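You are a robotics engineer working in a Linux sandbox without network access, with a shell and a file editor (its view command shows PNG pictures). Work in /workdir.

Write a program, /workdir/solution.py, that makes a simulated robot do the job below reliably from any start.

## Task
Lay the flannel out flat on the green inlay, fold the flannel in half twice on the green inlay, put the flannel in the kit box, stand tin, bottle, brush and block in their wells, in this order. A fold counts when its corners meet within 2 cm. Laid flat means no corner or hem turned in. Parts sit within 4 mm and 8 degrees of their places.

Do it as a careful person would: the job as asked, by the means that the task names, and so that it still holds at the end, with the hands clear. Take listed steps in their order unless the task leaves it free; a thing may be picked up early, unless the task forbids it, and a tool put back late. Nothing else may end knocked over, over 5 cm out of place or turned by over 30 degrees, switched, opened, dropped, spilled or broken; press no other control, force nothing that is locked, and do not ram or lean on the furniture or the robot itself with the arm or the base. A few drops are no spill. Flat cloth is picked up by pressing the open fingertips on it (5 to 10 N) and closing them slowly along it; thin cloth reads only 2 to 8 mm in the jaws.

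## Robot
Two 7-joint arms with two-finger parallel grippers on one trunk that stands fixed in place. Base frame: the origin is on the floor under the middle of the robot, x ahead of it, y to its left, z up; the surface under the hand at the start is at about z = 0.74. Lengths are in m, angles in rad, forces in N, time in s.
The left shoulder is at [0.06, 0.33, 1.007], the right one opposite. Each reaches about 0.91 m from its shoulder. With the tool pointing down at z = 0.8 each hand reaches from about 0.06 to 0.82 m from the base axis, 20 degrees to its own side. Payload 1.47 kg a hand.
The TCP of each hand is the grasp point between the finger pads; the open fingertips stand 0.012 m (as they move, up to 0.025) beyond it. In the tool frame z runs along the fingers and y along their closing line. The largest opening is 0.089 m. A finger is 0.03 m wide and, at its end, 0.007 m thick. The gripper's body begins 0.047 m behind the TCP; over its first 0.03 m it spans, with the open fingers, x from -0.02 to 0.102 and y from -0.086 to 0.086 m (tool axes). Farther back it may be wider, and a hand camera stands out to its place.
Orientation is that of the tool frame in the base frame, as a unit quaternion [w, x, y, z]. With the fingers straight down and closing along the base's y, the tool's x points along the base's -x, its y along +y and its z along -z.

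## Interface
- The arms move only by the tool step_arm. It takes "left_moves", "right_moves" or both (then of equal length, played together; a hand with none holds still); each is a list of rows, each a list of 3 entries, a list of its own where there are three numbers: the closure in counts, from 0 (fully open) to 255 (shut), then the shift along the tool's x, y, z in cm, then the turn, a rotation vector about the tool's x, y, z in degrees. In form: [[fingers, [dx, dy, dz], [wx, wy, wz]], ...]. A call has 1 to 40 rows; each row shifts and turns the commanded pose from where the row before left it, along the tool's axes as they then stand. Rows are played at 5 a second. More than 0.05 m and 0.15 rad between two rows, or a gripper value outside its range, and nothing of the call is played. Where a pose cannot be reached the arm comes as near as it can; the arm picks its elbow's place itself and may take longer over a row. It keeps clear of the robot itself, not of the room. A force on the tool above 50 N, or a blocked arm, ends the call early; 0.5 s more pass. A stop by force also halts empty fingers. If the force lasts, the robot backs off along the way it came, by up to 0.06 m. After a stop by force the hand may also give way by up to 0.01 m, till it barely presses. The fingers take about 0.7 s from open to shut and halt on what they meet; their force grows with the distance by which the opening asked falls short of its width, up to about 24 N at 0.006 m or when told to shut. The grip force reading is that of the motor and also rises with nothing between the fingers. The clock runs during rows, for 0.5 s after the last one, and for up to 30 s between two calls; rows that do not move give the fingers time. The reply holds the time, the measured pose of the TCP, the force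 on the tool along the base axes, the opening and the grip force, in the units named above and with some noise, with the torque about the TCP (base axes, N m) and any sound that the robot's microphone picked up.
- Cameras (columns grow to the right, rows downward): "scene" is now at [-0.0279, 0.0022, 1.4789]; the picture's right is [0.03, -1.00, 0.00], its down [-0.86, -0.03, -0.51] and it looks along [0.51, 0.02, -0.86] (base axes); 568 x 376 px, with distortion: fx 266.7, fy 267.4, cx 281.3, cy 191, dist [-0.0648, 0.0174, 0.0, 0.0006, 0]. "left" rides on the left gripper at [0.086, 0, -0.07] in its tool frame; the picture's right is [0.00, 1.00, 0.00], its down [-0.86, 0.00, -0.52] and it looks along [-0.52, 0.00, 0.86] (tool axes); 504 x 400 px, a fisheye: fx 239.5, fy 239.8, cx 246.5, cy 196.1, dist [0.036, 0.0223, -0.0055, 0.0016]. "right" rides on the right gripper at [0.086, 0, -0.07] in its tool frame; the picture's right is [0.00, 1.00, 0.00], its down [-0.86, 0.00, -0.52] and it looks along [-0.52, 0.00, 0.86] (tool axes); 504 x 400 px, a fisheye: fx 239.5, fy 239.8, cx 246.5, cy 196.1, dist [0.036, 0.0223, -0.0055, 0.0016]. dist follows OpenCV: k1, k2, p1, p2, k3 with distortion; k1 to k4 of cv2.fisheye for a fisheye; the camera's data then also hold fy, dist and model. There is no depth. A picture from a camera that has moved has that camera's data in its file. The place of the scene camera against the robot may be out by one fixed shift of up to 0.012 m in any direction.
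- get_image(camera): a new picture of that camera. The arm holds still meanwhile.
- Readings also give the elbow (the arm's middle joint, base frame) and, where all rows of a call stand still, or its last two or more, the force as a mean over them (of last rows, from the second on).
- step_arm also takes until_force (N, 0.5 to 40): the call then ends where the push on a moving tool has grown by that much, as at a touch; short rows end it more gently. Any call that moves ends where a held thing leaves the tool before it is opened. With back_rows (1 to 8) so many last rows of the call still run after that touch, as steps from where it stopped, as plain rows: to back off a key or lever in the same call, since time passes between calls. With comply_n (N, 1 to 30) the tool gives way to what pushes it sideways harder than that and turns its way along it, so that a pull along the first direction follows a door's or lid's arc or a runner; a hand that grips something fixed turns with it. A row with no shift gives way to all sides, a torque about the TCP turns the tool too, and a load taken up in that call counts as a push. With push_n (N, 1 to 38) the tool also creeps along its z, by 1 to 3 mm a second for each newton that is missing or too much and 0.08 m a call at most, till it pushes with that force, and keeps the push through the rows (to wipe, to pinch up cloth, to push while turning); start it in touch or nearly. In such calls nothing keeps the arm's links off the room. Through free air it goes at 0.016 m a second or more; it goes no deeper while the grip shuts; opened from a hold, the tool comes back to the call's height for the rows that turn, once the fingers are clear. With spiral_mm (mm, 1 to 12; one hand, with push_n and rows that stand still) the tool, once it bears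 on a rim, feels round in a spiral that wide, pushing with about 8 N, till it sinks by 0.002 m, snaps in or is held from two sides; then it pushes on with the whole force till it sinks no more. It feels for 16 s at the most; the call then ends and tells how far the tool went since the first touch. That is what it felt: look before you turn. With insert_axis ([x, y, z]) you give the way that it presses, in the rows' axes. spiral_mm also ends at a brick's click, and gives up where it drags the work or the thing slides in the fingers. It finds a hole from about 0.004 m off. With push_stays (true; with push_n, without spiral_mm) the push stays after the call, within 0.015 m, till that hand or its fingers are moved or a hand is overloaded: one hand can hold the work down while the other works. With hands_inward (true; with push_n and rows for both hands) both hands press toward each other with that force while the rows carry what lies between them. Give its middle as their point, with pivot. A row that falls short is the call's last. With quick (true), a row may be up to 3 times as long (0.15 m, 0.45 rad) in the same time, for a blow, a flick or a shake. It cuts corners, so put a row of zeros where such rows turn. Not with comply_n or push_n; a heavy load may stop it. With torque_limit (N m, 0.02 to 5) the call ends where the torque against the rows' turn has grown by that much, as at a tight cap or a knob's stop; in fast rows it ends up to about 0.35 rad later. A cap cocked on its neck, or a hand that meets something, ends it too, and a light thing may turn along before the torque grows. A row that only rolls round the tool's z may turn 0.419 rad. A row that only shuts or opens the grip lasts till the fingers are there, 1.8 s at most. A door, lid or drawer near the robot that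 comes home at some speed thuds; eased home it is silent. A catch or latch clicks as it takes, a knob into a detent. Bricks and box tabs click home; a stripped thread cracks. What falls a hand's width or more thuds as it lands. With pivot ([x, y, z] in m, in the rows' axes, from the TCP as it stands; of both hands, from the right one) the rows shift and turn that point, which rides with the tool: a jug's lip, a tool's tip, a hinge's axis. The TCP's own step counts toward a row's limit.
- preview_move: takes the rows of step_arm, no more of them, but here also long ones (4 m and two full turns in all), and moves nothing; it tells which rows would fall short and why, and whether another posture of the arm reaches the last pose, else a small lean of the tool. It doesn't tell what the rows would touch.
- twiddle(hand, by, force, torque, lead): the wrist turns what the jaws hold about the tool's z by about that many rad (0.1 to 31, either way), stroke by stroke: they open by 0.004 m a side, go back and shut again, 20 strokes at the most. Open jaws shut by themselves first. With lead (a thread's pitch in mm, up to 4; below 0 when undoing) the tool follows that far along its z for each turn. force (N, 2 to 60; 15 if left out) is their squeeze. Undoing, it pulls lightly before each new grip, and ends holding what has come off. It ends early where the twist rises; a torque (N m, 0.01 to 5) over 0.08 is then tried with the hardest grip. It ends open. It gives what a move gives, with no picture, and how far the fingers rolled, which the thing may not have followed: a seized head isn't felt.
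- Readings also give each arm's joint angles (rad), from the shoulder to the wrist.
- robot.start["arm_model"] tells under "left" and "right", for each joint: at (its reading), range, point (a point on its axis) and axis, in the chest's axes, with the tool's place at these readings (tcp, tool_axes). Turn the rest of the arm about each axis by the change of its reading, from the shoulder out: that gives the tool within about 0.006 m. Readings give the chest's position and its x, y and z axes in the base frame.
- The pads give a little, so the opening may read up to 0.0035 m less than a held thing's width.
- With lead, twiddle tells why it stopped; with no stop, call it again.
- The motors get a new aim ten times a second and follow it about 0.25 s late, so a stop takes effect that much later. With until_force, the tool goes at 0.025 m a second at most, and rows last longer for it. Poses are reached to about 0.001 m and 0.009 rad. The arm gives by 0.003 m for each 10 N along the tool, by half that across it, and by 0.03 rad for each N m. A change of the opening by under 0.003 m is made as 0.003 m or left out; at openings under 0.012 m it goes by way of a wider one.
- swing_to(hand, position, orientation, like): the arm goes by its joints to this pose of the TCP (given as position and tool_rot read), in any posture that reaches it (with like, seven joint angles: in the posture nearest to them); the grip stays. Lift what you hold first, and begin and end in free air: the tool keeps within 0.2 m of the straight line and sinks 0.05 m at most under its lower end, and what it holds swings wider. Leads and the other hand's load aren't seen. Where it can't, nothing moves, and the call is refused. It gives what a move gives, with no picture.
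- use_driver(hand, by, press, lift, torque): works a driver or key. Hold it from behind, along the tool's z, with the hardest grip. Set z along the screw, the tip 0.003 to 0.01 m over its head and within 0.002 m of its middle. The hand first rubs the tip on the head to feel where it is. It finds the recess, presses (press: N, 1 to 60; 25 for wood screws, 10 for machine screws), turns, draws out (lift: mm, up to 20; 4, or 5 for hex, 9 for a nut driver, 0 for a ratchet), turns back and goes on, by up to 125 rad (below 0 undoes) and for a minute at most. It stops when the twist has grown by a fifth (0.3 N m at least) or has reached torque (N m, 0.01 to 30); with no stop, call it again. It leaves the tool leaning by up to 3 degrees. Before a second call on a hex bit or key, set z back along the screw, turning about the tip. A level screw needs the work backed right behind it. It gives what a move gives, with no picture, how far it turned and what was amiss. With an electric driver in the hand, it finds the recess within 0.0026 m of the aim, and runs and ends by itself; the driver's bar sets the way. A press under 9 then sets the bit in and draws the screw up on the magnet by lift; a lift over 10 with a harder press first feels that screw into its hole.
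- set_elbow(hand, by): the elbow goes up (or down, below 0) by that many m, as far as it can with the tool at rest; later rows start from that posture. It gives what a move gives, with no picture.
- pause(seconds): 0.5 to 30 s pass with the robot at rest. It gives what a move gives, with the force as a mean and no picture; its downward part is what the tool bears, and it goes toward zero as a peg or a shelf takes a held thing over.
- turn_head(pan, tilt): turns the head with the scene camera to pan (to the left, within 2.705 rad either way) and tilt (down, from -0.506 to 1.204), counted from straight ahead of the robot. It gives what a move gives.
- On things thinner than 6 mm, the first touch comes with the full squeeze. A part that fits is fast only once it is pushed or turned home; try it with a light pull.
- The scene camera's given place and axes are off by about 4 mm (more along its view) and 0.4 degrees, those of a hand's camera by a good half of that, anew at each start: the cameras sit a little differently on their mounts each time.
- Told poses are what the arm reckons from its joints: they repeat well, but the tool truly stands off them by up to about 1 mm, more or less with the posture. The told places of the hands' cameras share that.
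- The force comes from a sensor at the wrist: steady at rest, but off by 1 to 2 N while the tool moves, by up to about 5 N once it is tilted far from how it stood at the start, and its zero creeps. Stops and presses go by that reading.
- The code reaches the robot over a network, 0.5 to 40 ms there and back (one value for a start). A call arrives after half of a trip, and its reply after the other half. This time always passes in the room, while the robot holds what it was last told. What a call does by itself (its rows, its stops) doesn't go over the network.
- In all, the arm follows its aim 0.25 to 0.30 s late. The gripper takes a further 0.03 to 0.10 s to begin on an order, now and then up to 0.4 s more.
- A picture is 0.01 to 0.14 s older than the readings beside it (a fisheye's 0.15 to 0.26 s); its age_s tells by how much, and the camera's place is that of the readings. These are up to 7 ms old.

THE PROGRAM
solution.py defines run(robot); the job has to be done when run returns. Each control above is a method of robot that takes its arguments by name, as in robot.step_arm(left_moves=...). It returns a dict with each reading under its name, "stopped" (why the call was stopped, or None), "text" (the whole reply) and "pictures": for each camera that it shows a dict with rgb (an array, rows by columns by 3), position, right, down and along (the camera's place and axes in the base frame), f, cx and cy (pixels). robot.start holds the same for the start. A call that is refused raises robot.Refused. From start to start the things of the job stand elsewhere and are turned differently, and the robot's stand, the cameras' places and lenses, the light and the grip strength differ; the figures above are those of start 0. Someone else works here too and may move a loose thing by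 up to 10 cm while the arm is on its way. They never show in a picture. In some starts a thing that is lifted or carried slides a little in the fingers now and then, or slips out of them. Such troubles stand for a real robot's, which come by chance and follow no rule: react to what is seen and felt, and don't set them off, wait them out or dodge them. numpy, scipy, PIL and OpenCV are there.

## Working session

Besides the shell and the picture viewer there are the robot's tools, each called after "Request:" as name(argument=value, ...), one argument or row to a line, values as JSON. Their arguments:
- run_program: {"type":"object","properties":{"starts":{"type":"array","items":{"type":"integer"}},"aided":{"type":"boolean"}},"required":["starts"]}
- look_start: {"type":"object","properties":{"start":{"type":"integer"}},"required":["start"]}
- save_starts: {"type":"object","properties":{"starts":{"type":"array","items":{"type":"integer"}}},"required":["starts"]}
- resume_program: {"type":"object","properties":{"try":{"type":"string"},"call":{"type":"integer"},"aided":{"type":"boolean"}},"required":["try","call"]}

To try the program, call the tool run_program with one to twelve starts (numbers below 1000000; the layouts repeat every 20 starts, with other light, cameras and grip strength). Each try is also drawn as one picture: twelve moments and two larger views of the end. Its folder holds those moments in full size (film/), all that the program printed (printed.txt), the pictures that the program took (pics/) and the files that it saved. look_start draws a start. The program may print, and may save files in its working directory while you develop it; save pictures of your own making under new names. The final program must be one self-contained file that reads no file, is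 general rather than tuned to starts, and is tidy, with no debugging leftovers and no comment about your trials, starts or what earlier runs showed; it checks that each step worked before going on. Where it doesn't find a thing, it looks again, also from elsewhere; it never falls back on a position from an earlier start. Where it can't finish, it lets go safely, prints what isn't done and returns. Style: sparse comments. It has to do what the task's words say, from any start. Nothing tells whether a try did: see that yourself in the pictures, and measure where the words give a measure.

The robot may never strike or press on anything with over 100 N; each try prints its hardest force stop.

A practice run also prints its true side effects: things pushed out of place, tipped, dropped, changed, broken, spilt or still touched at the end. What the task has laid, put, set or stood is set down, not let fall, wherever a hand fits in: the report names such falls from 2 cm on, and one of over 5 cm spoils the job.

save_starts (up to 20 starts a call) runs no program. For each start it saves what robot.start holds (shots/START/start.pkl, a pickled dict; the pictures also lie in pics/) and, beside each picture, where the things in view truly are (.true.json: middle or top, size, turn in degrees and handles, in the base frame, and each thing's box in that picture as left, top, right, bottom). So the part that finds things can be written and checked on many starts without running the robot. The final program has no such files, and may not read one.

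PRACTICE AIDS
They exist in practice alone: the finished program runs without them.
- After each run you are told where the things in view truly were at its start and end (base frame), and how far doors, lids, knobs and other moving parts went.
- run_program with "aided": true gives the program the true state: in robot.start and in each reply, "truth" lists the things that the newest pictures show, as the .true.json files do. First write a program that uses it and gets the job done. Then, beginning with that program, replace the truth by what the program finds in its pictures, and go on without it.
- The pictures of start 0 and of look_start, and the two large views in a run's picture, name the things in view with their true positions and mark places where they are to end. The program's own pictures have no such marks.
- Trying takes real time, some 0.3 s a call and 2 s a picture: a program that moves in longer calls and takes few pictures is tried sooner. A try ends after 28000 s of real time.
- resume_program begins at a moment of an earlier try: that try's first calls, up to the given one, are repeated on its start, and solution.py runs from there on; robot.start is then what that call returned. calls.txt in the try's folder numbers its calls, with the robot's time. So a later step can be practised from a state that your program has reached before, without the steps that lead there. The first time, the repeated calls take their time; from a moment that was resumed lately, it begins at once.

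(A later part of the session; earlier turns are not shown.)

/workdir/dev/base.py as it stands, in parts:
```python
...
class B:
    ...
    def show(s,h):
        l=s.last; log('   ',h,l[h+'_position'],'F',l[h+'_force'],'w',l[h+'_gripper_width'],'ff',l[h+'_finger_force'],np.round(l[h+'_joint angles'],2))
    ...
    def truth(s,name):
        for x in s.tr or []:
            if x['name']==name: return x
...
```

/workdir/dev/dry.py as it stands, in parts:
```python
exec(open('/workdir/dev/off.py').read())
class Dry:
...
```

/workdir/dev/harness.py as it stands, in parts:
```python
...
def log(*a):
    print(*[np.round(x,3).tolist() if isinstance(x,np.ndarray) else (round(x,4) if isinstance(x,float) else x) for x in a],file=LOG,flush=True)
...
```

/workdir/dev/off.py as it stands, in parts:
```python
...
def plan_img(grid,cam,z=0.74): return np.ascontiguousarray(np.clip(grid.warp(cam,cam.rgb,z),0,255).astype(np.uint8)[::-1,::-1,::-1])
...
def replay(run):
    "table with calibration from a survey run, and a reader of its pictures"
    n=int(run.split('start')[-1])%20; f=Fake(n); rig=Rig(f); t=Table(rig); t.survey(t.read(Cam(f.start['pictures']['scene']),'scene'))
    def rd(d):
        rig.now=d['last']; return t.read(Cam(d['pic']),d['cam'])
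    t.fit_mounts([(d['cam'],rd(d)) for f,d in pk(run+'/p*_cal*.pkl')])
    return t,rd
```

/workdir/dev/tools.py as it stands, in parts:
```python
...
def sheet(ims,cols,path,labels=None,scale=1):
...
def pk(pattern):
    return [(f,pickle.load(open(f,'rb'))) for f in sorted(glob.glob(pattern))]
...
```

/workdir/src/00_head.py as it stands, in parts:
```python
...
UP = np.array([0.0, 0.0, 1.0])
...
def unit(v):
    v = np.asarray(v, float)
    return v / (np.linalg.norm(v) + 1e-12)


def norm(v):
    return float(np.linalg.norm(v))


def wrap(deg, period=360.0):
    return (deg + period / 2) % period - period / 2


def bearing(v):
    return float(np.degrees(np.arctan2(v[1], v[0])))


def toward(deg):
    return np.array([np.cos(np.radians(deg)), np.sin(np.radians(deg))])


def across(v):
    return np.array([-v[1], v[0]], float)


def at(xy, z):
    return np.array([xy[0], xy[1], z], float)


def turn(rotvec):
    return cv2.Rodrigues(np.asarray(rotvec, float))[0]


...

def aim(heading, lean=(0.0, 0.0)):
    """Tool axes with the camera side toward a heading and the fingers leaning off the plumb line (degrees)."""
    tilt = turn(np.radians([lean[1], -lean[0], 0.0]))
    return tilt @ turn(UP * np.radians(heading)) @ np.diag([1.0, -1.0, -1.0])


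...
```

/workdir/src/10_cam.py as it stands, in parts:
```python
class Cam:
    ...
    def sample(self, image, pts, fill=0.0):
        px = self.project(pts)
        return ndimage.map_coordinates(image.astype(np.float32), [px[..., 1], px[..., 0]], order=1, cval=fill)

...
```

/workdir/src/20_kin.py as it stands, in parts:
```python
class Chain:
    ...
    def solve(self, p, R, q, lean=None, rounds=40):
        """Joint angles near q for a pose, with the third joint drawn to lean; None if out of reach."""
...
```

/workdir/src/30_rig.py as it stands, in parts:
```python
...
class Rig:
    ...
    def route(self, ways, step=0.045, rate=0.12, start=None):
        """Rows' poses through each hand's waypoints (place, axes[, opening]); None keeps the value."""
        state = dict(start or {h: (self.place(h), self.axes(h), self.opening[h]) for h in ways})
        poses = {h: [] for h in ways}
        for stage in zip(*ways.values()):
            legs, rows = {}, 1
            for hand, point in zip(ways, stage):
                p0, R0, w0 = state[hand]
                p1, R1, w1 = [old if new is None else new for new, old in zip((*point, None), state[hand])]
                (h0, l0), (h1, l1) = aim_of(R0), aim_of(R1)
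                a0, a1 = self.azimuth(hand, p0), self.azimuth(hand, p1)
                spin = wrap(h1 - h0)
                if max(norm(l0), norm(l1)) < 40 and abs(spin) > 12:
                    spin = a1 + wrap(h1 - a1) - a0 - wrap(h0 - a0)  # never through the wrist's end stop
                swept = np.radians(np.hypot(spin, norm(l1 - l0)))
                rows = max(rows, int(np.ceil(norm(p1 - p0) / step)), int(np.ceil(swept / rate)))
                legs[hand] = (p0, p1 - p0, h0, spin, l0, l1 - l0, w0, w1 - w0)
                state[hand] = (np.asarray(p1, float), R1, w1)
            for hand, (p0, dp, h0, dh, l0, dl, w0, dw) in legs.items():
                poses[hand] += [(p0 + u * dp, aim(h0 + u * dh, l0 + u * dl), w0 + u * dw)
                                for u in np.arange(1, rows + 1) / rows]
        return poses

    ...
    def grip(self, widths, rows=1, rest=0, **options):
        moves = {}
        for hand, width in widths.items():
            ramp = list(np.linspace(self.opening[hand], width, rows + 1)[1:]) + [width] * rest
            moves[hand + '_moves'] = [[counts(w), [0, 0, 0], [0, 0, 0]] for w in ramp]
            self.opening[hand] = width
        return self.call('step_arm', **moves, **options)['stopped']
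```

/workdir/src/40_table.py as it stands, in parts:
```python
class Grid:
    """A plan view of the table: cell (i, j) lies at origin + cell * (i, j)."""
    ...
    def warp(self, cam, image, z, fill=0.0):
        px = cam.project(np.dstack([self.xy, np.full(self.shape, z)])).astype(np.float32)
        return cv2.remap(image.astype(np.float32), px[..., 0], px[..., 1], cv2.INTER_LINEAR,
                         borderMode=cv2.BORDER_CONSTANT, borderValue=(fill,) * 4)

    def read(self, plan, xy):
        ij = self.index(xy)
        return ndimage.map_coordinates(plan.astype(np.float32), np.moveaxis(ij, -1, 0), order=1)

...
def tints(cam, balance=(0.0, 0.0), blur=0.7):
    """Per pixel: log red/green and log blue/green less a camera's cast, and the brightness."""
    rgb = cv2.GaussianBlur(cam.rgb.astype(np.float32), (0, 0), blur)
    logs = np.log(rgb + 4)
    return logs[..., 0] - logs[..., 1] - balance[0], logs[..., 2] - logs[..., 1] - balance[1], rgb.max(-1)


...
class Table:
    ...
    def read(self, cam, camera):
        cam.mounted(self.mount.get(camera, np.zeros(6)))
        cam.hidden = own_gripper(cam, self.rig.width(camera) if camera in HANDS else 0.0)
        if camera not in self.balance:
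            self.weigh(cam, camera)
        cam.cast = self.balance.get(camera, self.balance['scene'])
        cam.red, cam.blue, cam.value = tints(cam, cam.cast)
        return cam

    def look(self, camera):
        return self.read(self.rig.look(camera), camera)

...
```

View /tmp/a.png

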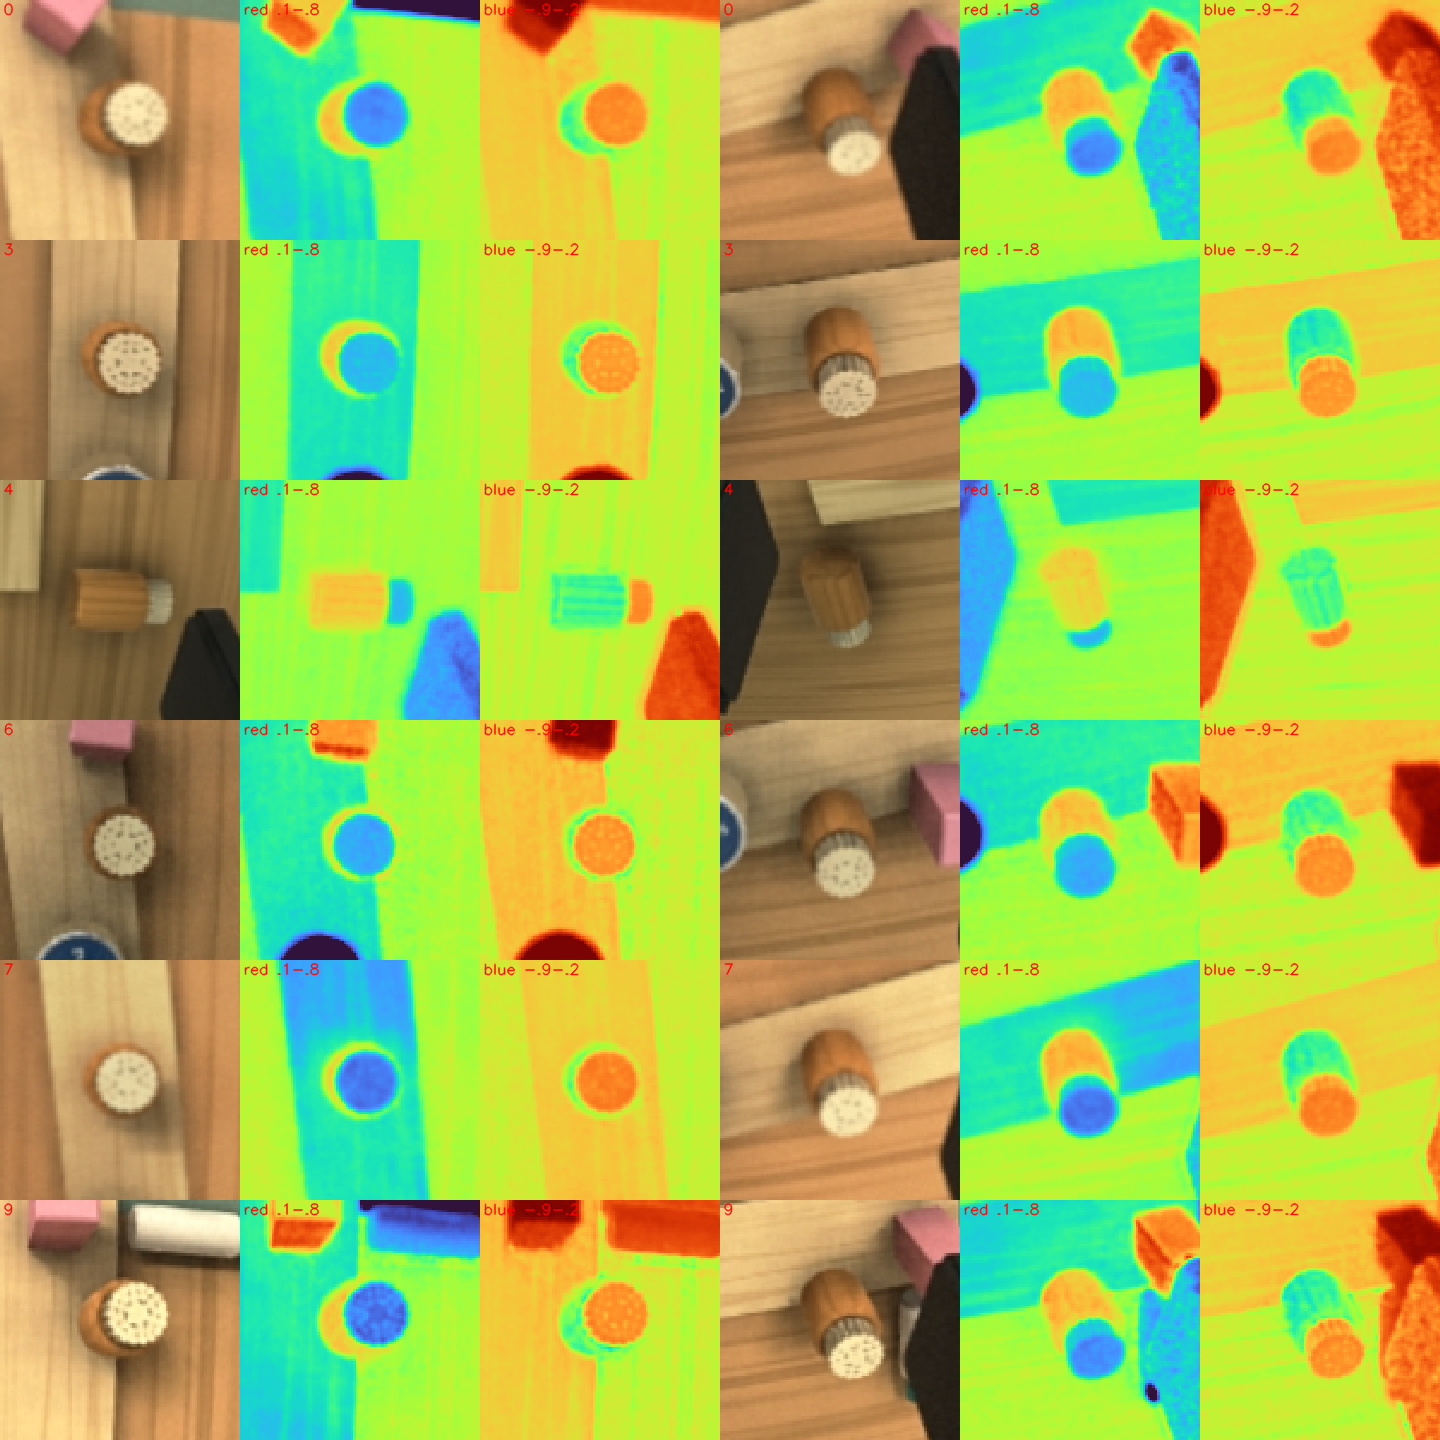

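```bash
cd /workdir; cat > /tmp/i3.py <<'E'
exec(open('/workdir/dev/off.py').read())
np.set_printoptions(precision=2,suppress=True,linewidth=200)
S={}
ims=[]
for n in range(10):
    t,rd=replay('/workdir/runs/020_start%d'%n); tr=truth(n)
    cams=[rd(d) for f,d in pk('/workdir/runs/020_start%d/p*_items.pkl'%n)]
    for cam in cams:
        wood=(abs(cam.red-0.44)<0.05)&(abs(cam.blue+0.29)<0.06); ref=np.median(cam.value[wood])
        def add(k,p):
            if cam.sample(cam.hidden,np.array([p]),1)[0]==0: S.setdefault(k,[]).append([cam.sample(a,np.array([p]))[0] for a in (cam.red,cam.blue,cam.value/ref)])
        x=tr['polish tin']; c=np.array(x['centre'])
        if x['tilt']==0:
            for a in (0,90,180,270): add('label',c+at(toward(a)*0.012,0.017))
        x=tr['cleaner bottle']; c=np.array(x['centre']); d=unit((cam.pos-c)[:2])
        if x['tilt']==0: add('cap',c+[0,0,0.036]); add('body',c+at(d*0.011,-0.027))
        if x['tilt']==90: add('lyingbody',c+[0,0,0.011])
        x=tr['round brush']; c=np.array(x['centre']); d=unit((cam.pos-c)[:2])
        if x['tilt']==0:
            add('bristle',c+[0,0,0.027])
            if norm((cam.pos-c)[:2])>0.1: add('handle',c+at(d*0.017,-0.01)); add('bristleside',c+at(d*0.013,0.02))
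        x=tr['buffing block']; c=np.array(x['centre']); add('pink',c)
        x=tr['small goods board']; add('board',np.array(x['centre'])+[0.0,0,0.003])
        S.setdefault('wood',[]).append([np.median(cam.red[wood]),np.median(cam.blue[wood]),ref])
        c=np.array(tr['kit box']['centre']); k=np.array(tr['kit box top']['top']); v=unit((c-k)[:2]); add('floor',k); add('insert',at(c[:2]+v*0.12,0.767)); add('rim',at(c[:2]+v*0.133,0.77))
        if n in (8,4,2,0) and cam is cams[0]:
            for name in ('cleaner bottle','round brush','polish tin'):
                x=tr[name]; c=np.array(x['centre']); g=Grid(c-0.045,c+0.045,0.00025); im=plan_img(g,cam,c[2]+(0.017 if 'tin' in name else 0))
                for k in range(0,360,20): im[k,:6]=im[:6,k]=(0,0,255)
                ims.append(im)
for k,v in S.items(): v=np.array(v); print(k,len(v),*[np.percentile(v[:,i],[5,25,50,75,95]) for i in range(3)])
sheet(ims,6,'/tmp/a.png',scale=0.8)
E
python3 /tmp/i3.py
```

```text
label 128 [-0.35 -0.29 -0.22 -0.18  0.05] [0.23 0.47 0.49 0.52 0.55] [0.48 0.54 0.57 0.61 0.88]
lyingbody 13 [-0.52 -0.44 -0.14  0.19  0.22] [0.03 0.04 0.05 0.06 0.06] [0.71 0.75 0.8  1.25 1.3 ]
bristle 33 [0.19 0.21 0.23 0.25 0.28] [-0.12 -0.11 -0.1  -0.09 -0.07] [1.27 1.34 1.37 1.41 1.45]
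pink 34 [0.48 0.56 0.6  0.64 0.68] [0.07 0.15 0.19 0.2  0.2 ] [0.79 1.07 1.3  1.38 1.49]
board 40 [0.29 0.33 0.33 0.34 0.35] [-0.22 -0.2  -0.2  -0.19 -0.12] [0.88 0.95 1.14 1.28 1.38]
wood 40 [0.45 0.45 0.46 0.46 0.47] [-0.3  -0.29 -0.29 -0.29 -0.29] [140.52 150.1  161.31 178.78 188.78]
floor 39 [0.23 0.27 0.3  0.33 0.34] [-0.23 -0.22 -0.21 -0.21 -0.2 ] [1.25 1.34 1.37 1.4  1.46]
insert 33 [0.13 0.14 0.15 0.15 0.16] [0.12 0.13 0.13 0.14 0.15] [0.36 0.38 0.38 0.4  0.43]
rim 30 [0.27 0.3  0.32 0.34 0.35] [-0.21 -0.19 -0.18 -0.16 -0.14] [0.95 1.11 1.22 1.3  1.4 ]
handle 10 [0.55 0.56 0.57 0.58 0.58] [-0.58 -0.52 -0.52 -0.51 -0.49] [0.61 0.7  0.79 0.84 0.85]
bristleside 10 [0.3  0.31 0.32 0.34 0.41] [-0.29 -0.16 -0.14 -0.11 -0.09] [0.65 0.78 0.81 0.86 0.89]
cap 13 [-0.95 -0.93 -0.87 -0.8  -0.43] [0.07 0.07 0.09 0.09 0.09] [0.63 0.67 0.69 0.85 0.96]
body 14 [0.24 0.26 0.27 0.28 0.3 ] [-0.1  -0.07 -0.04 -0.    0.02] [0.59 0.74 0.84 0.88 0.93]
```

View /tmp/a.png

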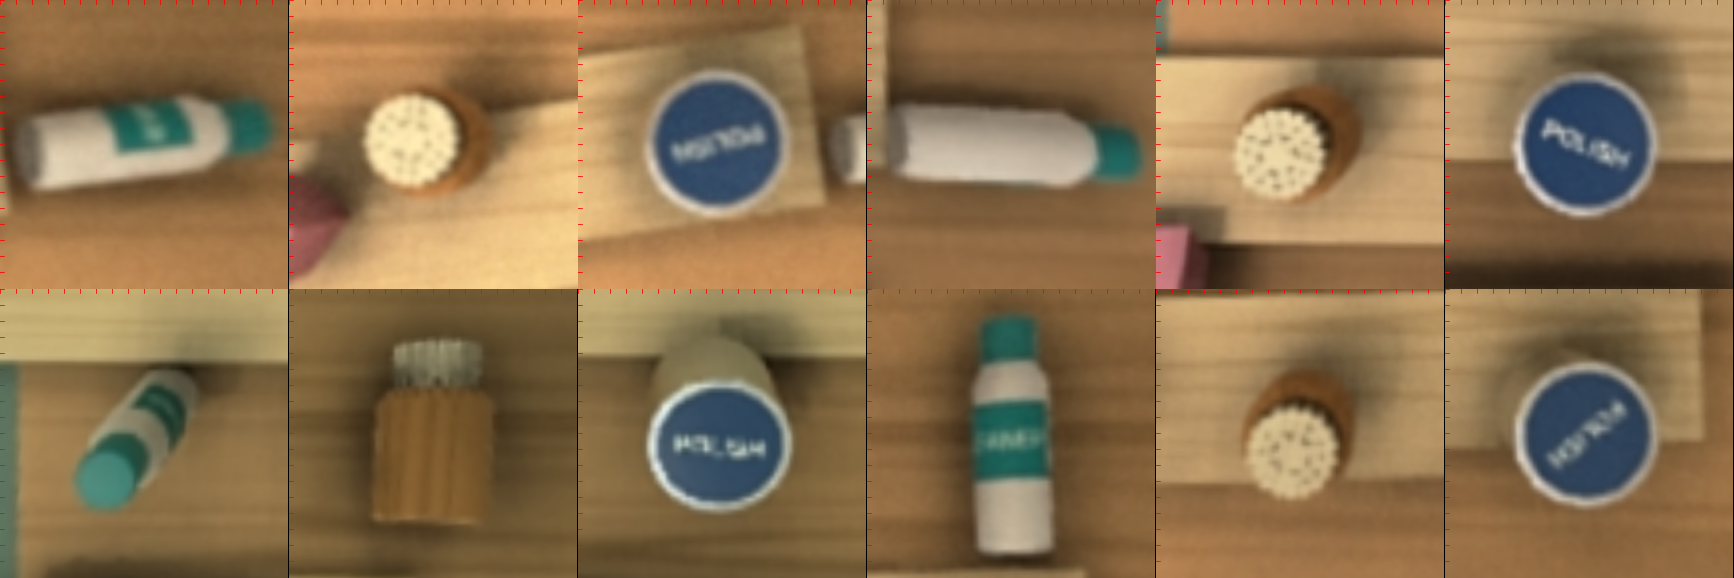

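```bash
cd /workdir; cat > /tmp/i4.py <<'E'
exec(open('/workdir/dev/off.py').read())
np.set_printoptions(precision=2,suppress=True,linewidth=200)
for n in (0,3,4,6,9):
    t,rd=replay('/workdir/runs/020_start%d'%n)
    out=[]
    for f,d in pk('/workdir/runs/020_start%d/p*.pkl'%n)[7:]:
        cam=rd(d); wood=(abs(cam.red-0.45)<0.04)&(abs(cam.blue+0.29)<0.04); g=(abs(cam.red)<0.04)&(abs(cam.blue)<0.04)&~cam.hidden
        out.append((np.median(cam.value[wood]),np.median(cam.value[g]) if g.any() else 0))
    print(n,np.array(out).T.astype(int))
E
python3 /tmp/i4.py
```

```text
0 [[174 182 183 146 166 178 189 193 165 177 168 187 193 163 180]
 [134 131 123 145 134 151 139 144 143 137 142 141 143 132 138]]
3 [[162 162 168 152 158 166 181 156 158 157 152 152 164 146 156]
 [126 127 115 122 118 129 137 117 121  93 133 115 122 119 131]]
4 [[152 154 157 130 130 145 142 145 135 134 142 140 145 141 151]
 [125 121 112 122 111 125 117 122 129 115 128 120 119 123 128]]
6 [[160 178 183 141 157 168 166 150 130 146 152 135 142 146 150]
 [120 120 114 122 121 127 122 121 118 116 125 115 112 121 128]]
9 [[200 211 229 178 204 197 210 187 191 180 180 181 200 169 180]
 [140 139 142 140 153 137 148 135 146 141 139 138 150 138 150]]
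```

```bash
cd /workdir; python3 - <<'E'
s=open('src/00_head.py').read()
s=s.replace('''def turn(rotvec):''','''def ramp(x, zero, one):
    return np.clip((x - zero) / (one - zero), 0.0, 1.0)


def turn(rotvec):''')
s=s.replace('''def aim(heading,''','''def spin(deg):
    return turn(UP * np.radians(deg))


def aim(heading,''').replace("tilt @ turn(UP * np.radians(heading)) @","tilt @ spin(heading) @")
open('src/00_head.py','w').write(s)
s=open('src/30_rig.py').read()
s=s.replace("spin = ","twist = ").replace("abs(spin)","abs(twist)").replace("np.hypot(spin,","np.hypot(twist,").replace("h0, spin, l0","h0, twist, l0")
s=s.replace("            ramp = list(np.linspace","            widths_on_way = list(np.linspace").replace("for w in ramp]","for w in widths_on_way]").replace("widths_on_way","way")
open('src/30_rig.py','w').write(s)
s=open('src/40_table.py').read()
s=s.replace('''        cam.red, cam.blue, cam.value = tints(cam, cam.cast)
''','''        cam.red, cam.blue, cam.value = tints(cam, cam.cast)
        wood = np.hypot(cam.red - 0.45, cam.blue + 0.29) < 0.06
        green = (np.hypot(cam.red, cam.blue) < 0.06) & ~cam.hidden
        cam.level = cam.value / np.median(np.r_[cam.value[wood], 1.25 * cam.value[green], 160.0])
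''')
open('src/40_table.py','w').write(s)
E
cat > src/60_box.py <<'E'
def box_distance(points, half):
    d = np.abs(points) - half
    return np.linalg.norm(np.maximum(d, 0), axis=-1) + np.minimum(d.max(-1), 0)


class Box:
    """The kit box. In its own frame the row of wells runs along x and the insert lies toward y."""

    HALF = np.array([0.106, 0.136])
    RIM, INSERT, FLOOR = 0.03, 0.027, 0.006
    BAY, BAY_HALF = np.array([0.0, -0.033]), np.array([0.1, 0.097])
    ROW = 0.097
    WELLS = {'tin': (-0.066, 0.023), 'bottle': (-0.016, 0.012), 'brush': (0.029, 0.018), 'block': (0.075, 0.0135)}

    def __init__(self, mid, yaw, z):
        self.mid, self.yaw, self.z = np.array(mid, float), float(yaw), z
        self.seen = {}

    def world(self, uv):
        return self.mid + np.asarray(uv) @ spin(self.yaw)[:2, :2].T

    def local(self, xy):
        return (np.asarray(xy)[..., :2] - self.mid) @ spin(self.yaw)[:2, :2]

    def well(self, name):
        return self.world((self.WELLS[name][0], self.ROW))

    def distance(self, points):
        uv, z = self.local(points), points[..., 2:] - self.z
        outer = box_distance(np.concatenate([uv, z], -1), np.r_[self.HALF, self.RIM])
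        bay = box_distance(np.concatenate([uv - self.BAY, z - 1 - self.FLOOR], -1), np.r_[self.BAY_HALF, 1])
        return np.maximum(outer, -bay)

    @classmethod
    def search(cls, table, cam):
        """The box in one picture, by its dark insert beside the pale bay; None if it doesn't show."""
        grid = Grid((table.low[0] - 0.1, table.rig.wall), table.high + (0.2, 0.0), 0.004)
        grey = (np.abs(cam.red - 0.15) < 0.2) & (np.abs(cam.blue - 0.1) < 0.17)
        dark = grey & (cam.level < 0.58) & (cam.red + cam.blue > 0.1) & ~cam.hidden
        pale = (cam.red > 0.15) & (cam.red < 0.39) & (cam.blue < -0.12) | (cam.blue < -0.55)
        dark, pale = (grid.warp(cam, image, table.z + cls.INSERT) for image in (dark, pale))
        steps = np.arange(-64, 65) * grid.cell
        offsets = np.stack(np.meshgrid(steps, steps, indexing='ij'), -1)
        best = (0.0, None)
        for yaw in range(0, 360, 4):
            uv = offsets @ spin(yaw)[:2, :2]
            insert = box_distance(uv, (0.1, 0.033))
            bay = box_distance(uv + (0, 0.13), (0.09, 0.08)) < 0
            ring = (insert > 0.004) & (insert < 0.016)
            kernel = (insert < 0) / np.sum(insert < 0) - ring / ring.sum()
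            score = cv2.filter2D(dark, -1, kernel, borderType=cv2.BORDER_CONSTANT)
            score += 0.4 * cv2.filter2D(pale, -1, bay / bay.sum(), borderType=cv2.BORDER_CONSTANT)
            if score.max() > best[0]:
                row = grid.world(np.unravel_index(np.argmax(score), score.shape))
                best = (score.max(), cls(row - cls.ROW * toward(yaw + 90), yaw, table.z))
        return best[1] if best[0] > 0.8 else None

    def edges(self):
        """Points and outward normals, in the box's frame, of each well's mouth and of the insert's outline."""
        def rectangle(mid, half, n):
            sides = [(toward(a), across(toward(a))) for a in (0, 90, 180, 270)]
            points = [mid + out * half + s * run * half for out, run in sides for s in np.linspace(-0.75, 0.75, n)]
            return np.array(points), np.repeat([out for out, _ in sides], n, 0)

        rays = np.array([toward(a) for a in range(0, 360, 10)])
        edges = {name: ((u, self.ROW) + radius * rays, rays) for name, (u, radius) in self.WELLS.items()}
        u, half = self.WELLS['block']
        edges['block'] = rectangle(np.array([u, self.ROW]), half, 9)
        edges['insert'] = rectangle(np.array([0, self.ROW]), np.array([0.1, 0.033]), 16)
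        return edges

    def refine(self, cam, empty):
        """Fit the box to the edges of its insert and of the empty wells; tells whether the fit is good."""
        light = np.log(cv2.GaussianBlur(cam.rgb.mean(-1), (0, 0), 0.7) + 4)
        edges = {name: edge for name, edge in self.edges().items() if name == 'insert' or name in empty}
        names = np.concatenate([[name] * len(points) for name, (points, _) in edges.items()])
        points, normals = (np.vstack(part) for part in zip(*edges.values()))
        outline = names == 'insert'
        for reach, outline_weight in ((0.009, 1.0), (0.005, 1.0), (0.0025, 0.3), (0.002, 0.15)):
            steps = np.arange(-reach, reach + 1e-6, 0.00025)
            lines = self.world(points[:, None] + steps[:, None] * normals[:, None])
            lines = np.dstack([lines, np.full(lines.shape[:2], self.z + self.INSERT)])
            slope = ndimage.gaussian_filter1d(cam.sample(light, lines), 2.0, axis=1, order=1, mode='nearest') / 0.25
            peak = slope.argmax(1)
            inner = lines[np.arange(len(peak)), np.maximum(peak - 8, 0)]
            found = (slope.max(1) > np.where(outline, 0.15, 0.04)) & (peak > 1) & (peak < len(steps) - 2)
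            found &= (cam.sample(cam.level, inner) < 0.7) & (cam.sample(cam.hidden, lines, 1.0).max(1) == 0)
            found &= outline | (cam.sample(cam.level, lines[:, -1]) < 0.6)
            hides_face = (normals[:, 1] < -0.9) & (self.local(cam.pos)[1] < 0.05)
            found &= ~(outline & hides_face)
            if found.sum() < 20:
                return False
            rates = np.c_[normals, np.sum(normals * ((points - (0, self.ROW)) @ [[0, 1], [-1, 0]]), 1)]
            weight = np.where(outline, outline_weight, 1.0) * found
            shift = np.zeros(3)
            for _ in range(8):
                w = weight / np.hypot(1, (steps[peak] - rates @ shift) / (0.2 * reach)) ** 2
                shift = np.linalg.solve((rates.T * w) @ rates + np.diag([1e-2, 1e-2, 1e-5]), (rates.T * w) @ steps[peak])
            row = self.world(shift[:2] + (0, self.ROW))
            self.yaw += np.degrees(shift[2])
            self.mid = row - self.ROW * toward(self.yaw + 90)
        good = found & (np.abs(steps[peak] - rates @ shift) < np.where(outline, 0.0015, 0.0007))
        self.seen = {name: good[names == name].mean() for name in edges}
        return max(self.seen.values()) > 0.45 and self.seen['insert'] > 0.2


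E
cat > /tmp/b3.py <<'E'
exec(open('/workdir/dev/off.py').read())
import time
np.set_printoptions(precision=1,suppress=True,linewidth=200)
def err(b,tr):
    c=np.array(tr['kit box']['centre'][:2]); k=np.array(tr['kit box top']['top'][:2])
    return (np.round((b.mid-c)*1e3,1).tolist(),round(wrap(b.yaw-tr['kit box']['yaw'],180),1),int(abs(wrap(b.yaw+90-bearing(c-k)))>90)) if b else None
for n in range(10):
    t,rd=replay('/workdir/runs/020_start%d'%n); tr=truth(n)
    cams=[rd(d) for tag in('wide','box') for f,d in pk('/workdir/runs/020_start%d/p*_%s.pkl'%(n,tag))]
    t0=time.time(); b=Box.search(t,cams[0]); print(n,'coarse',err(b,tr),round(time.time()-t0,1))
    for c in cams:
        bb=Box(b.mid,b.yaw,b.z); ok=bb.refine(c,Box.WELLS); print('   ',ok,err(bb,tr),np.round(bb.well('bottle')*1e3,1),{k:round(float(v),2) for k,v in bb.seen.items()})
E
python3 /tmp/b3.py
```

```text
0 coarse ([0.1, 2.0], 1.0, 0) 1.0
    True ([1.4, 2.5], np.float64(0.3), 0) [ 472.4 -289.5] {'tin': 0.56, 'bottle': 0.42, 'brush': 0.47, 'block': 0.47, 'insert': 0.55}
    True ([-0.3, 0.7], np.float64(0.7), 0) [ 470.9 -290.7] {'tin': 0.39, 'bottle': 0.33, 'brush': 0.33, 'block': 0.47, 'insert': 0.75}
    True ([0.8, 2.0], np.float64(0.3), 0) [ 471.8 -290. ] {'tin': 0.42, 'bottle': 0.31, 'brush': 0.25, 'block': 0.36, 'insert': 0.7}
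    True ([-0.2, 1.2], np.float64(0.5), 0) [ 470.8 -290.4] {'tin': 0.39, 'bottle': 0.33, 'brush': 0.31, 'block': 0.36, 'insert': 0.73}
1 coarse ([-0.5, -1.6], 0.0, 0) 0.9
    True ([-1.3, -0.1], np.float64(-0.2), 0) [ 288.2 -194.1] {'tin': 0.47, 'bottle': 0.11, 'brush': 0.28, 'block': 0.53, 'insert': 0.25}
    True ([-1.3, -1.3], np.float64(0.1), 0) [ 288.3 -195.8] {'tin': 0.47, 'bottle': 0.19, 'brush': 0.42, 'block': 0.42, 'insert': 0.44}
    True ([-0.9, 0.1], np.float64(0.0), 0) [ 288.7 -194.3] {'tin': 0.36, 'bottle': 0.31, 'brush': 0.39, 'block': 0.42, 'insert': 0.61}
    True ([-0.9, 0.2], np.float64(0.3), 0) [ 288.8 -194.8] {'tin': 0.44, 'bottle': 0.31, 'brush': 0.33, 'block': 0.39, 'insert': 0.55}
2 coarse ([-0.2, -1.4], 1.0, 0) 0.9
    True ([-0.0, 1.1], np.float64(-0.8), 0) [ 520.9 -296.6] {'tin': 0.44, 'bottle': 0.17, 'brush': 0.19, 'block': 0.25, 'insert': 0.89}
    True ([-1.0, 0.8], np.float64(-0.7), 0) [ 519.9 -296.7] {'tin': 0.42, 'bottle': 0.44, 'brush': 0.44, 'block': 0.5, 'insert': 0.75}
    True ([-1.4, 0.3], np.float64(-0.6), 0) [ 519.5 -296.9] {'tin': 0.39, 'bottle': 0.42, 'brush': 0.39, 'block': 0.5, 'insert': 0.59}
    True ([-2.1, 0.0], np.float64(-0.8), 0) [ 518.8 -297.6] {'tin': 0.44, 'bottle': 0.33, 'brush': 0.36, 'block': 0.25, 'insert': 0.59}
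3 coarse ([2.8, -0.6], 1.0, 0) 0.8
    True ([-0.3, 1.5], np.float64(0.0), 0) [ 406.2 -207.8] {'tin': 0.39, 'bottle': 0.28, 'brush': 0.36, 'block': 0.44, 'insert': 0.8}
    True ([-0.1, 1.1], np.float64(-0.2), 0) [ 406.7 -208.3] {'tin': 0.44, 'bottle': 0.31, 'brush': 0.44, 'block': 0.5, 'insert': 0.75}
    True ([-0.5, 1.0], np.float64(0.1), 0) [ 405.8 -208.2] {'tin': 0.39, 'bottle': 0.42, 'brush': 0.36, 'block': 0.53, 'insert': 0.75}
    True ([0.2, 0.3], np.float64(0.5), 0) [ 405.9 -208.8] {'tin': 0.33, 'bottle': 0.36, 'brush': 0.42, 'block': 0.47, 'insert': 0.7}
4 coarse ([-0.2, 0.8], 0.0, 0) 0.8
    True ([0.4, 1.6], np.float64(-0.6), 0) [ 369.4 -376.4] {'tin': 0.33, 'bottle': 0.06, 'brush': 0.28, 'block': 0.36, 'insert': 0.59}
    True ([-0.5, 1.2], np.float64(-0.3), 0) [ 369.2 -376.7] {'tin': 0.44, 'bottle': 0.42, 'brush': 0.47, 'block': 0.5, 'insert': 0.61}
    True ([-3.3, 1.6], np.float64(0.7), 0) [ 368.  -376.1] {'tin': 0.33, 'bottle': 0.28, 'brush': 0.36, 'block': 0.5, 'insert': 0.47}
    True ([-1.1, 0.3], np.float64(-0.3), 0) [ 368.6 -377.6] {'tin': 0.39, 'bottle': 0.42, 'brush': 0.42, 'block': 0.47, 'insert': 0.75}
5 coarse ([-0.4, -0.4], 1.0, 0) 1.0
    True ([-0.3, 0.5], np.float64(-0.0), 0) [ 565.5 -352.9] {'tin': 0.31, 'bottle': 0.17, 'brush': 0.33, 'block': 0.42, 'insert': 0.94}
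    True ([-1.0, -0.3], np.float64(-0.3), 0) [ 564.8 -354.1] {'tin': 0.44, 'bottle': 0.39, 'brush': 0.56, 'block': 0.64, 'insert': 0.75}
    True ([-0.3, 0.5], np.float64(-0.6), 0) [ 565.6 -353.8] {'tin': 0.44, 'bottle': 0.47, 'brush': 0.5, 'block': 0.56, 'insert': 0.58}
    True ([-1.4, 0.2], np.float64(-0.4), 0) [ 564.5 -353.9] {'tin': 0.53, 'bottle': 0.39, 'brush': 0.44, 'block': 0.5, 'insert': 0.59}
6 coarse ([-2.0, -0.8], -1.0, 0) 0.7
    True ([-1.1, -0.3], np.float64(0.5), 0) [513.6 -81.3] {'tin': 0.39, 'bottle': 0.11, 'brush': 0.28, 'block': 0.39, 'insert': 0.66}
    True ([-0.7, -0.5], np.float64(0.1), 0) [514.7 -81.3] {'tin': 0.42, 'bottle': 0.22, 'brush': 0.44, 'block': 0.44, 'insert': 0.62}
    True ([0.0, -0.5], np.float64(0.5), 0) [514.9 -81.4] {'tin': 0.42, 'bottle': 0.31, 'brush': 0.42, 'block': 0.5, 'insert': 0.75}
    False ([-0.1, 0.1], np.float64(0.3), 0) [515.  -80.8] {'tin': 0.44, 'bottle': 0.28, 'brush': 0.42, 'block': 0.42, 'insert': 0.42}
7 coarse ([0.1, -0.2], 1.0, 0) 1.0
    True ([-0.9, 0.1], np.float64(0.4), 0) [ 407.2 -276.9] {'tin': 0.56, 'bottle': 0.22, 'brush': 0.31, 'block': 0.28, 'insert': 0.56}
    True ([-0.5, 0.9], np.float64(0.6), 0) [ 408. -276.] {'tin': 0.36, 'bottle': 0.33, 'brush': 0.44, 'block': 0.47, 'insert': 0.64}
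    True ([-1.3, 0.0], np.float64(1.3), 0) [ 408.5 -276.8] {'tin': 0.36, 'bottle': 0.36, 'brush': 0.39, 'block': 0.5, 'insert': 0.55}
    True ([-1.0, 0.6], np.float64(0.8), 0) [ 407.9 -276.3] {'tin': 0.39, 'bottle': 0.36, 'brush': 0.36, 'block': 0.47, 'insert': 0.75}
8 coarse ([-4.3, 3.8], 1.0, 0) 0.8
    True ([-1.4, 2.0], np.float64(-0.1), 0) [ 444.5 -273.1] {'tin': 0.36, 'bottle': 0.08, 'brush': 0.33, 'block': 0.33, 'insert': 0.62}
    True ([-0.3, 1.4], np.float64(-0.3), 0) [ 445.3 -273.8] {'tin': 0.39, 'bottle': 0.36, 'brush': 0.42, 'block': 0.5, 'insert': 0.5}
    True ([-1.0, 0.9], np.float64(-0.3), 0) [ 444.5 -274.2] {'tin': 0.22, 'bottle': 0.36, 'brush': 0.31, 'block': 0.39, 'insert': 0.45}
    True ([-1.4, 1.1], np.float64(-0.0), 0) [ 444.6 -274. ] {'tin': 0.39, 'bottle': 0.39, 'brush': 0.42, 'block': 0.5, 'insert': 0.75}
9 coarse ([-1.5, 0.9], -1.0, 0) 1.0
    True ([-0.1, 0.2], np.float64(-0.2), 0) [ 486.  -248.8] {'tin': 0.42, 'bottle': 0.28, 'brush': 0.39, 'block': 0.33, 'insert': 0.75}
    True ([2.4, 0.4], np.float64(-0.1), 0) [ 488.6 -248.5] {'tin': 0.44, 'bottle': 0.44, 'brush': 0.53, 'block': 0.53, 'insert': 0.47}
    True ([0.9, -0.0], np.float64(-0.4), 0) [ 486.6 -249.2] {'tin': 0.53, 'bottle': 0.39, 'brush': 0.44, 'block': 0.58, 'insert': 0.69}
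    True ([0.1, 0.9], np.float64(-0.1), 0) [ 486.3 -248.1] {'tin': 0.44, 'bottle': 0.39, 'brush': 0.5, 'block': 0.47, 'insert': 0.75}
```

```bash
cd /workdir; python3 - <<'E'
s=open('src/60_box.py').read()
s=s.replace('''            rates = np.c_[normals, np.sum(normals * ((points - (0, self.ROW)) @ [[0, 1], [-1, 0]]), 1)]
''','')
s=s.replace('''        outline = names == 'insert'
''','''        outline = names == 'insert'
        swing = np.sum(normals * ((points - (0, self.ROW)) @ [[0, 1], [-1, 0]]), 1)
        rates = np.c_[normals, swing, outline, ~outline]  # per shift, turn, and blur of the two kinds of edge
        damping = np.diag([0.01, 0.01, 1e-5, 1.0, 1.0])
''')
s=s.replace("shift = np.zeros(3)","shift = np.zeros(5)").replace("np.diag([1e-2, 1e-2, 1e-5])","damping")
s=s.replace("light = np.log(cv2.GaussianBlur(cam.rgb.mean(-1), (0, 0), 0.7) + 4)","light = cv2.GaussianBlur(cam.rgb.mean(-1), (0, 0), 0.6)")
s=s.replace('''            slope = ndimage.gaussian_filter1d(cam.sample(light, lines), 2.0, axis=1, order=1, mode='nearest') / 0.25
            peak = slope.argmax(1)
''','''            profile = cam.sample(light, lines)
            slope = ndimage.gaussian_filter1d(profile, 2.0, axis=1, order=1, mode='nearest') / 0.25
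            slope /= profile.min(1, keepdims=True) + 10
            peak = slope.argmax(1)
''')
s=s.replace("(0.0025, 0.3), (0.002, 0.15)","(0.003, 0.3), (0.0025, 0.15)")
open('src/60_box.py','w').write(s)
E
sed -i 's/round(wrap(b.yaw-tr\[.kit box.\]\[.yaw.\],180),1)/round(float(wrap(b.yaw-tr["kit box"]["yaw"],180)),1)/' /tmp/b3.py; python3 /tmp/b3.py
```

```text
0 coarse ([0.1, 2.0], 1.0, 0) 0.9
    True ([1.4, 0.8], 0.5, 0) [ 472.5 -290.9] {'tin': 1.0, 'bottle': 1.0, 'brush': 1.0, 'block': 0.94, 'insert': 0.97}
    True ([0.8, 0.7], 0.6, 0) [ 471.8 -290.8] {'tin': 0.97, 'bottle': 1.0, 'brush': 1.0, 'block': 1.0, 'insert': 0.75}
    True ([1.2, 1.1], 0.4, 0) [ 472.2 -290.7] {'tin': 1.0, 'bottle': 1.0, 'brush': 1.0, 'block': 0.97, 'insert': 0.7}
    True ([0.7, 0.9], 0.5, 0) [ 471.7 -290.8] {'tin': 0.89, 'bottle': 0.97, 'brush': 1.0, 'block': 0.94, 'insert': 0.67}
1 coarse ([-0.5, -1.6], 0.0, 0) 0.7
    True ([-1.0, -0.8], -0.1, 0) [ 288.6 -195.1] {'tin': 0.97, 'bottle': 1.0, 'brush': 0.97, 'block': 0.94, 'insert': 0.47}
    True ([-0.7, -0.5], 0.1, 0) [ 288.9 -195. ] {'tin': 0.92, 'bottle': 1.0, 'brush': 1.0, 'block': 0.92, 'insert': 0.5}
    True ([-0.6, -1.0], -0.2, 0) [ 289. -195.] {'tin': 1.0, 'bottle': 1.0, 'brush': 1.0, 'block': 1.0, 'insert': 0.61}
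    True ([-0.7, -0.9], 0.2, 0) [ 289.  -195.6] {'tin': 1.0, 'bottle': 1.0, 'brush': 1.0, 'block': 0.97, 'insert': 0.58}
2 coarse ([-0.2, -1.4], 1.0, 0) 1.0
    True ([0.4, 0.7], -0.9, 0) [ 521.4 -297.1] {'tin': 0.86, 'bottle': 1.0, 'brush': 1.0, 'block': 1.0, 'insert': 1.0}
    True ([-0.5, 0.1], -0.6, 0) [ 520.3 -297.3] {'tin': 0.92, 'bottle': 1.0, 'brush': 1.0, 'block': 0.97, 'insert': 0.52}
    True ([-0.7, 0.6], -0.7, 0) [ 520.2 -296.8] {'tin': 0.89, 'bottle': 1.0, 'brush': 0.97, 'block': 0.92, 'insert': 0.59}
    True ([-1.4, -0.6], -0.6, 0) [ 519.5 -297.9] {'tin': 0.94, 'bottle': 1.0, 'brush': 1.0, 'block': 0.97, 'insert': 0.5}
3 coarse ([2.8, -0.6], 1.0, 0) 0.7
    True ([1.2, 1.6], 0.2, 0) [ 407.4 -207.7] {'tin': 0.89, 'bottle': 0.97, 'brush': 0.97, 'block': 0.97, 'insert': 0.86}
    True ([1.0, 0.9], 0.1, 0) [ 407.3 -208.4] {'tin': 1.0, 'bottle': 1.0, 'brush': 1.0, 'block': 1.0, 'insert': 0.48}
    True ([0.3, 0.9], 0.2, 0) [ 406.4 -208.3] {'tin': 0.97, 'bottle': 1.0, 'brush': 1.0, 'block': 1.0, 'insert': 0.45}
    True ([0.3, 0.2], 0.2, 0) [ 406.6 -209. ] {'tin': 0.97, 'bottle': 1.0, 'brush': 1.0, 'block': 0.97, 'insert': 0.44}
4 coarse ([-0.2, 0.8], 0.0, 0) 1.0
    True ([0.9, 1.2], -0.5, 0) [ 370.3 -376.8] {'tin': 1.0, 'bottle': 1.0, 'brush': 1.0, 'block': 0.94, 'insert': 0.69}
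    True ([0.1, 0.7], -0.4, 0) [ 369.7 -377.2] {'tin': 1.0, 'bottle': 1.0, 'brush': 1.0, 'block': 0.81, 'insert': 0.58}
    True ([-2.0, 1.4], 0.1, 0) [ 368.4 -376.5] {'tin': 1.0, 'bottle': 1.0, 'brush': 1.0, 'block': 0.81, 'insert': 0.39}
    True ([-0.4, -0.1], -0.4, 0) [ 369.1 -378. ] {'tin': 1.0, 'bottle': 1.0, 'brush': 1.0, 'block': 1.0, 'insert': 0.7}
5 coarse ([-0.4, -0.4], 1.0, 0) 0.8
    True ([-1.0, 1.1], -0.7, 0) [ 564.9 -353.5] {'tin': 0.97, 'bottle': 0.92, 'brush': 0.94, 'block': 0.94, 'insert': 0.97}
    True ([-0.7, -0.1], -0.5, 0) [ 565.1 -354.2] {'tin': 1.0, 'bottle': 1.0, 'brush': 1.0, 'block': 0.94, 'insert': 0.7}
    True ([-0.3, 0.2], -0.7, 0) [ 565.7 -354.2] {'tin': 1.0, 'bottle': 1.0, 'brush': 1.0, 'block': 1.0, 'insert': 0.58}
    True ([-0.9, -0.2], -0.5, 0) [ 565.  -354.3] {'tin': 1.0, 'bottle': 1.0, 'brush': 1.0, 'block': 1.0, 'insert': 0.5}
6 coarse ([-2.0, -0.8], -1.0, 0) 0.7
    True ([-0.4, -0.8], 0.3, 0) [514.6 -81.7] {'tin': 0.89, 'bottle': 0.94, 'brush': 0.97, 'block': 0.86, 'insert': 0.72}
    True ([0.0, -1.0], 0.2, 0) [515.3 -81.8] {'tin': 0.83, 'bottle': 1.0, 'brush': 1.0, 'block': 1.0, 'insert': 0.38}
    True ([0.5, -0.8], 0.4, 0) [515.4 -81.7] {'tin': 1.0, 'bottle': 1.0, 'brush': 1.0, 'block': 1.0, 'insert': 0.75}
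    True ([0.4, -0.5], 0.3, 0) [515.5 -81.4] {'tin': 0.86, 'bottle': 0.97, 'brush': 1.0, 'block': 1.0, 'insert': 0.44}
7 coarse ([0.1, -0.2], 1.0, 0) 1.0
    True ([0.1, -0.4], 0.5, 0) [ 408.3 -277.3] {'tin': 0.94, 'bottle': 1.0, 'brush': 0.97, 'block': 0.86, 'insert': 0.59}
    True ([0.2, 0.1], 0.6, 0) [ 408.8 -276.8] {'tin': 1.0, 'bottle': 1.0, 'brush': 1.0, 'block': 0.86, 'insert': 0.52}
    True ([0.5, -0.1], 0.8, 0) [ 409.4 -277. ] {'tin': 1.0, 'bottle': 1.0, 'brush': 1.0, 'block': 0.83, 'insert': 0.41}
    True ([-0.1, -0.3], 0.7, 0) [ 408.5 -277.2] {'tin': 1.0, 'bottle': 1.0, 'brush': 1.0, 'block': 1.0, 'insert': 0.52}
8 coarse ([-4.3, 3.8], 1.0, 0) 0.9
    True ([-0.2, 1.4], -0.3, 0) [ 445.3 -273.8] {'tin': 1.0, 'bottle': 1.0, 'brush': 1.0, 'block': 0.67, 'insert': 0.55}
    True ([0.1, 0.5], -0.3, 0) [ 445.7 -274.6] {'tin': 0.83, 'bottle': 1.0, 'brush': 1.0, 'block': 0.97, 'insert': 0.31}
    True ([-0.4, 0.5], -0.3, 0) [ 445.1 -274.6] {'tin': 0.86, 'bottle': 1.0, 'brush': 1.0, 'block': 1.0, 'insert': 0.34}
    True ([-0.8, 0.2], -0.2, 0) [ 445.  -274.8] {'tin': 1.0, 'bottle': 1.0, 'brush': 1.0, 'block': 1.0, 'insert': 0.53}
9 coarse ([-1.5, 0.9], -1.0, 0) 0.8
    True ([0.6, 0.2], -0.2, 0) [ 486.7 -248.8] {'tin': 1.0, 'bottle': 0.94, 'brush': 0.97, 'block': 0.78, 'insert': 0.72}
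    True ([1.8, 0.6], -0.3, 0) [ 487.8 -248.5] {'tin': 0.61, 'bottle': 1.0, 'brush': 1.0, 'block': 1.0, 'insert': 0.48}
    True ([0.7, 0.2], -0.2, 0) [ 486.8 -248.9] {'tin': 0.86, 'bottle': 1.0, 'brush': 1.0, 'block': 1.0, 'insert': 0.7}
    True ([0.6, 0.4], -0.1, 0) [ 486.8 -248.6] {'tin': 1.0, 'bottle': 1.0, 'brush': 1.0, 'block': 1.0, 'insert': 0.64}
```

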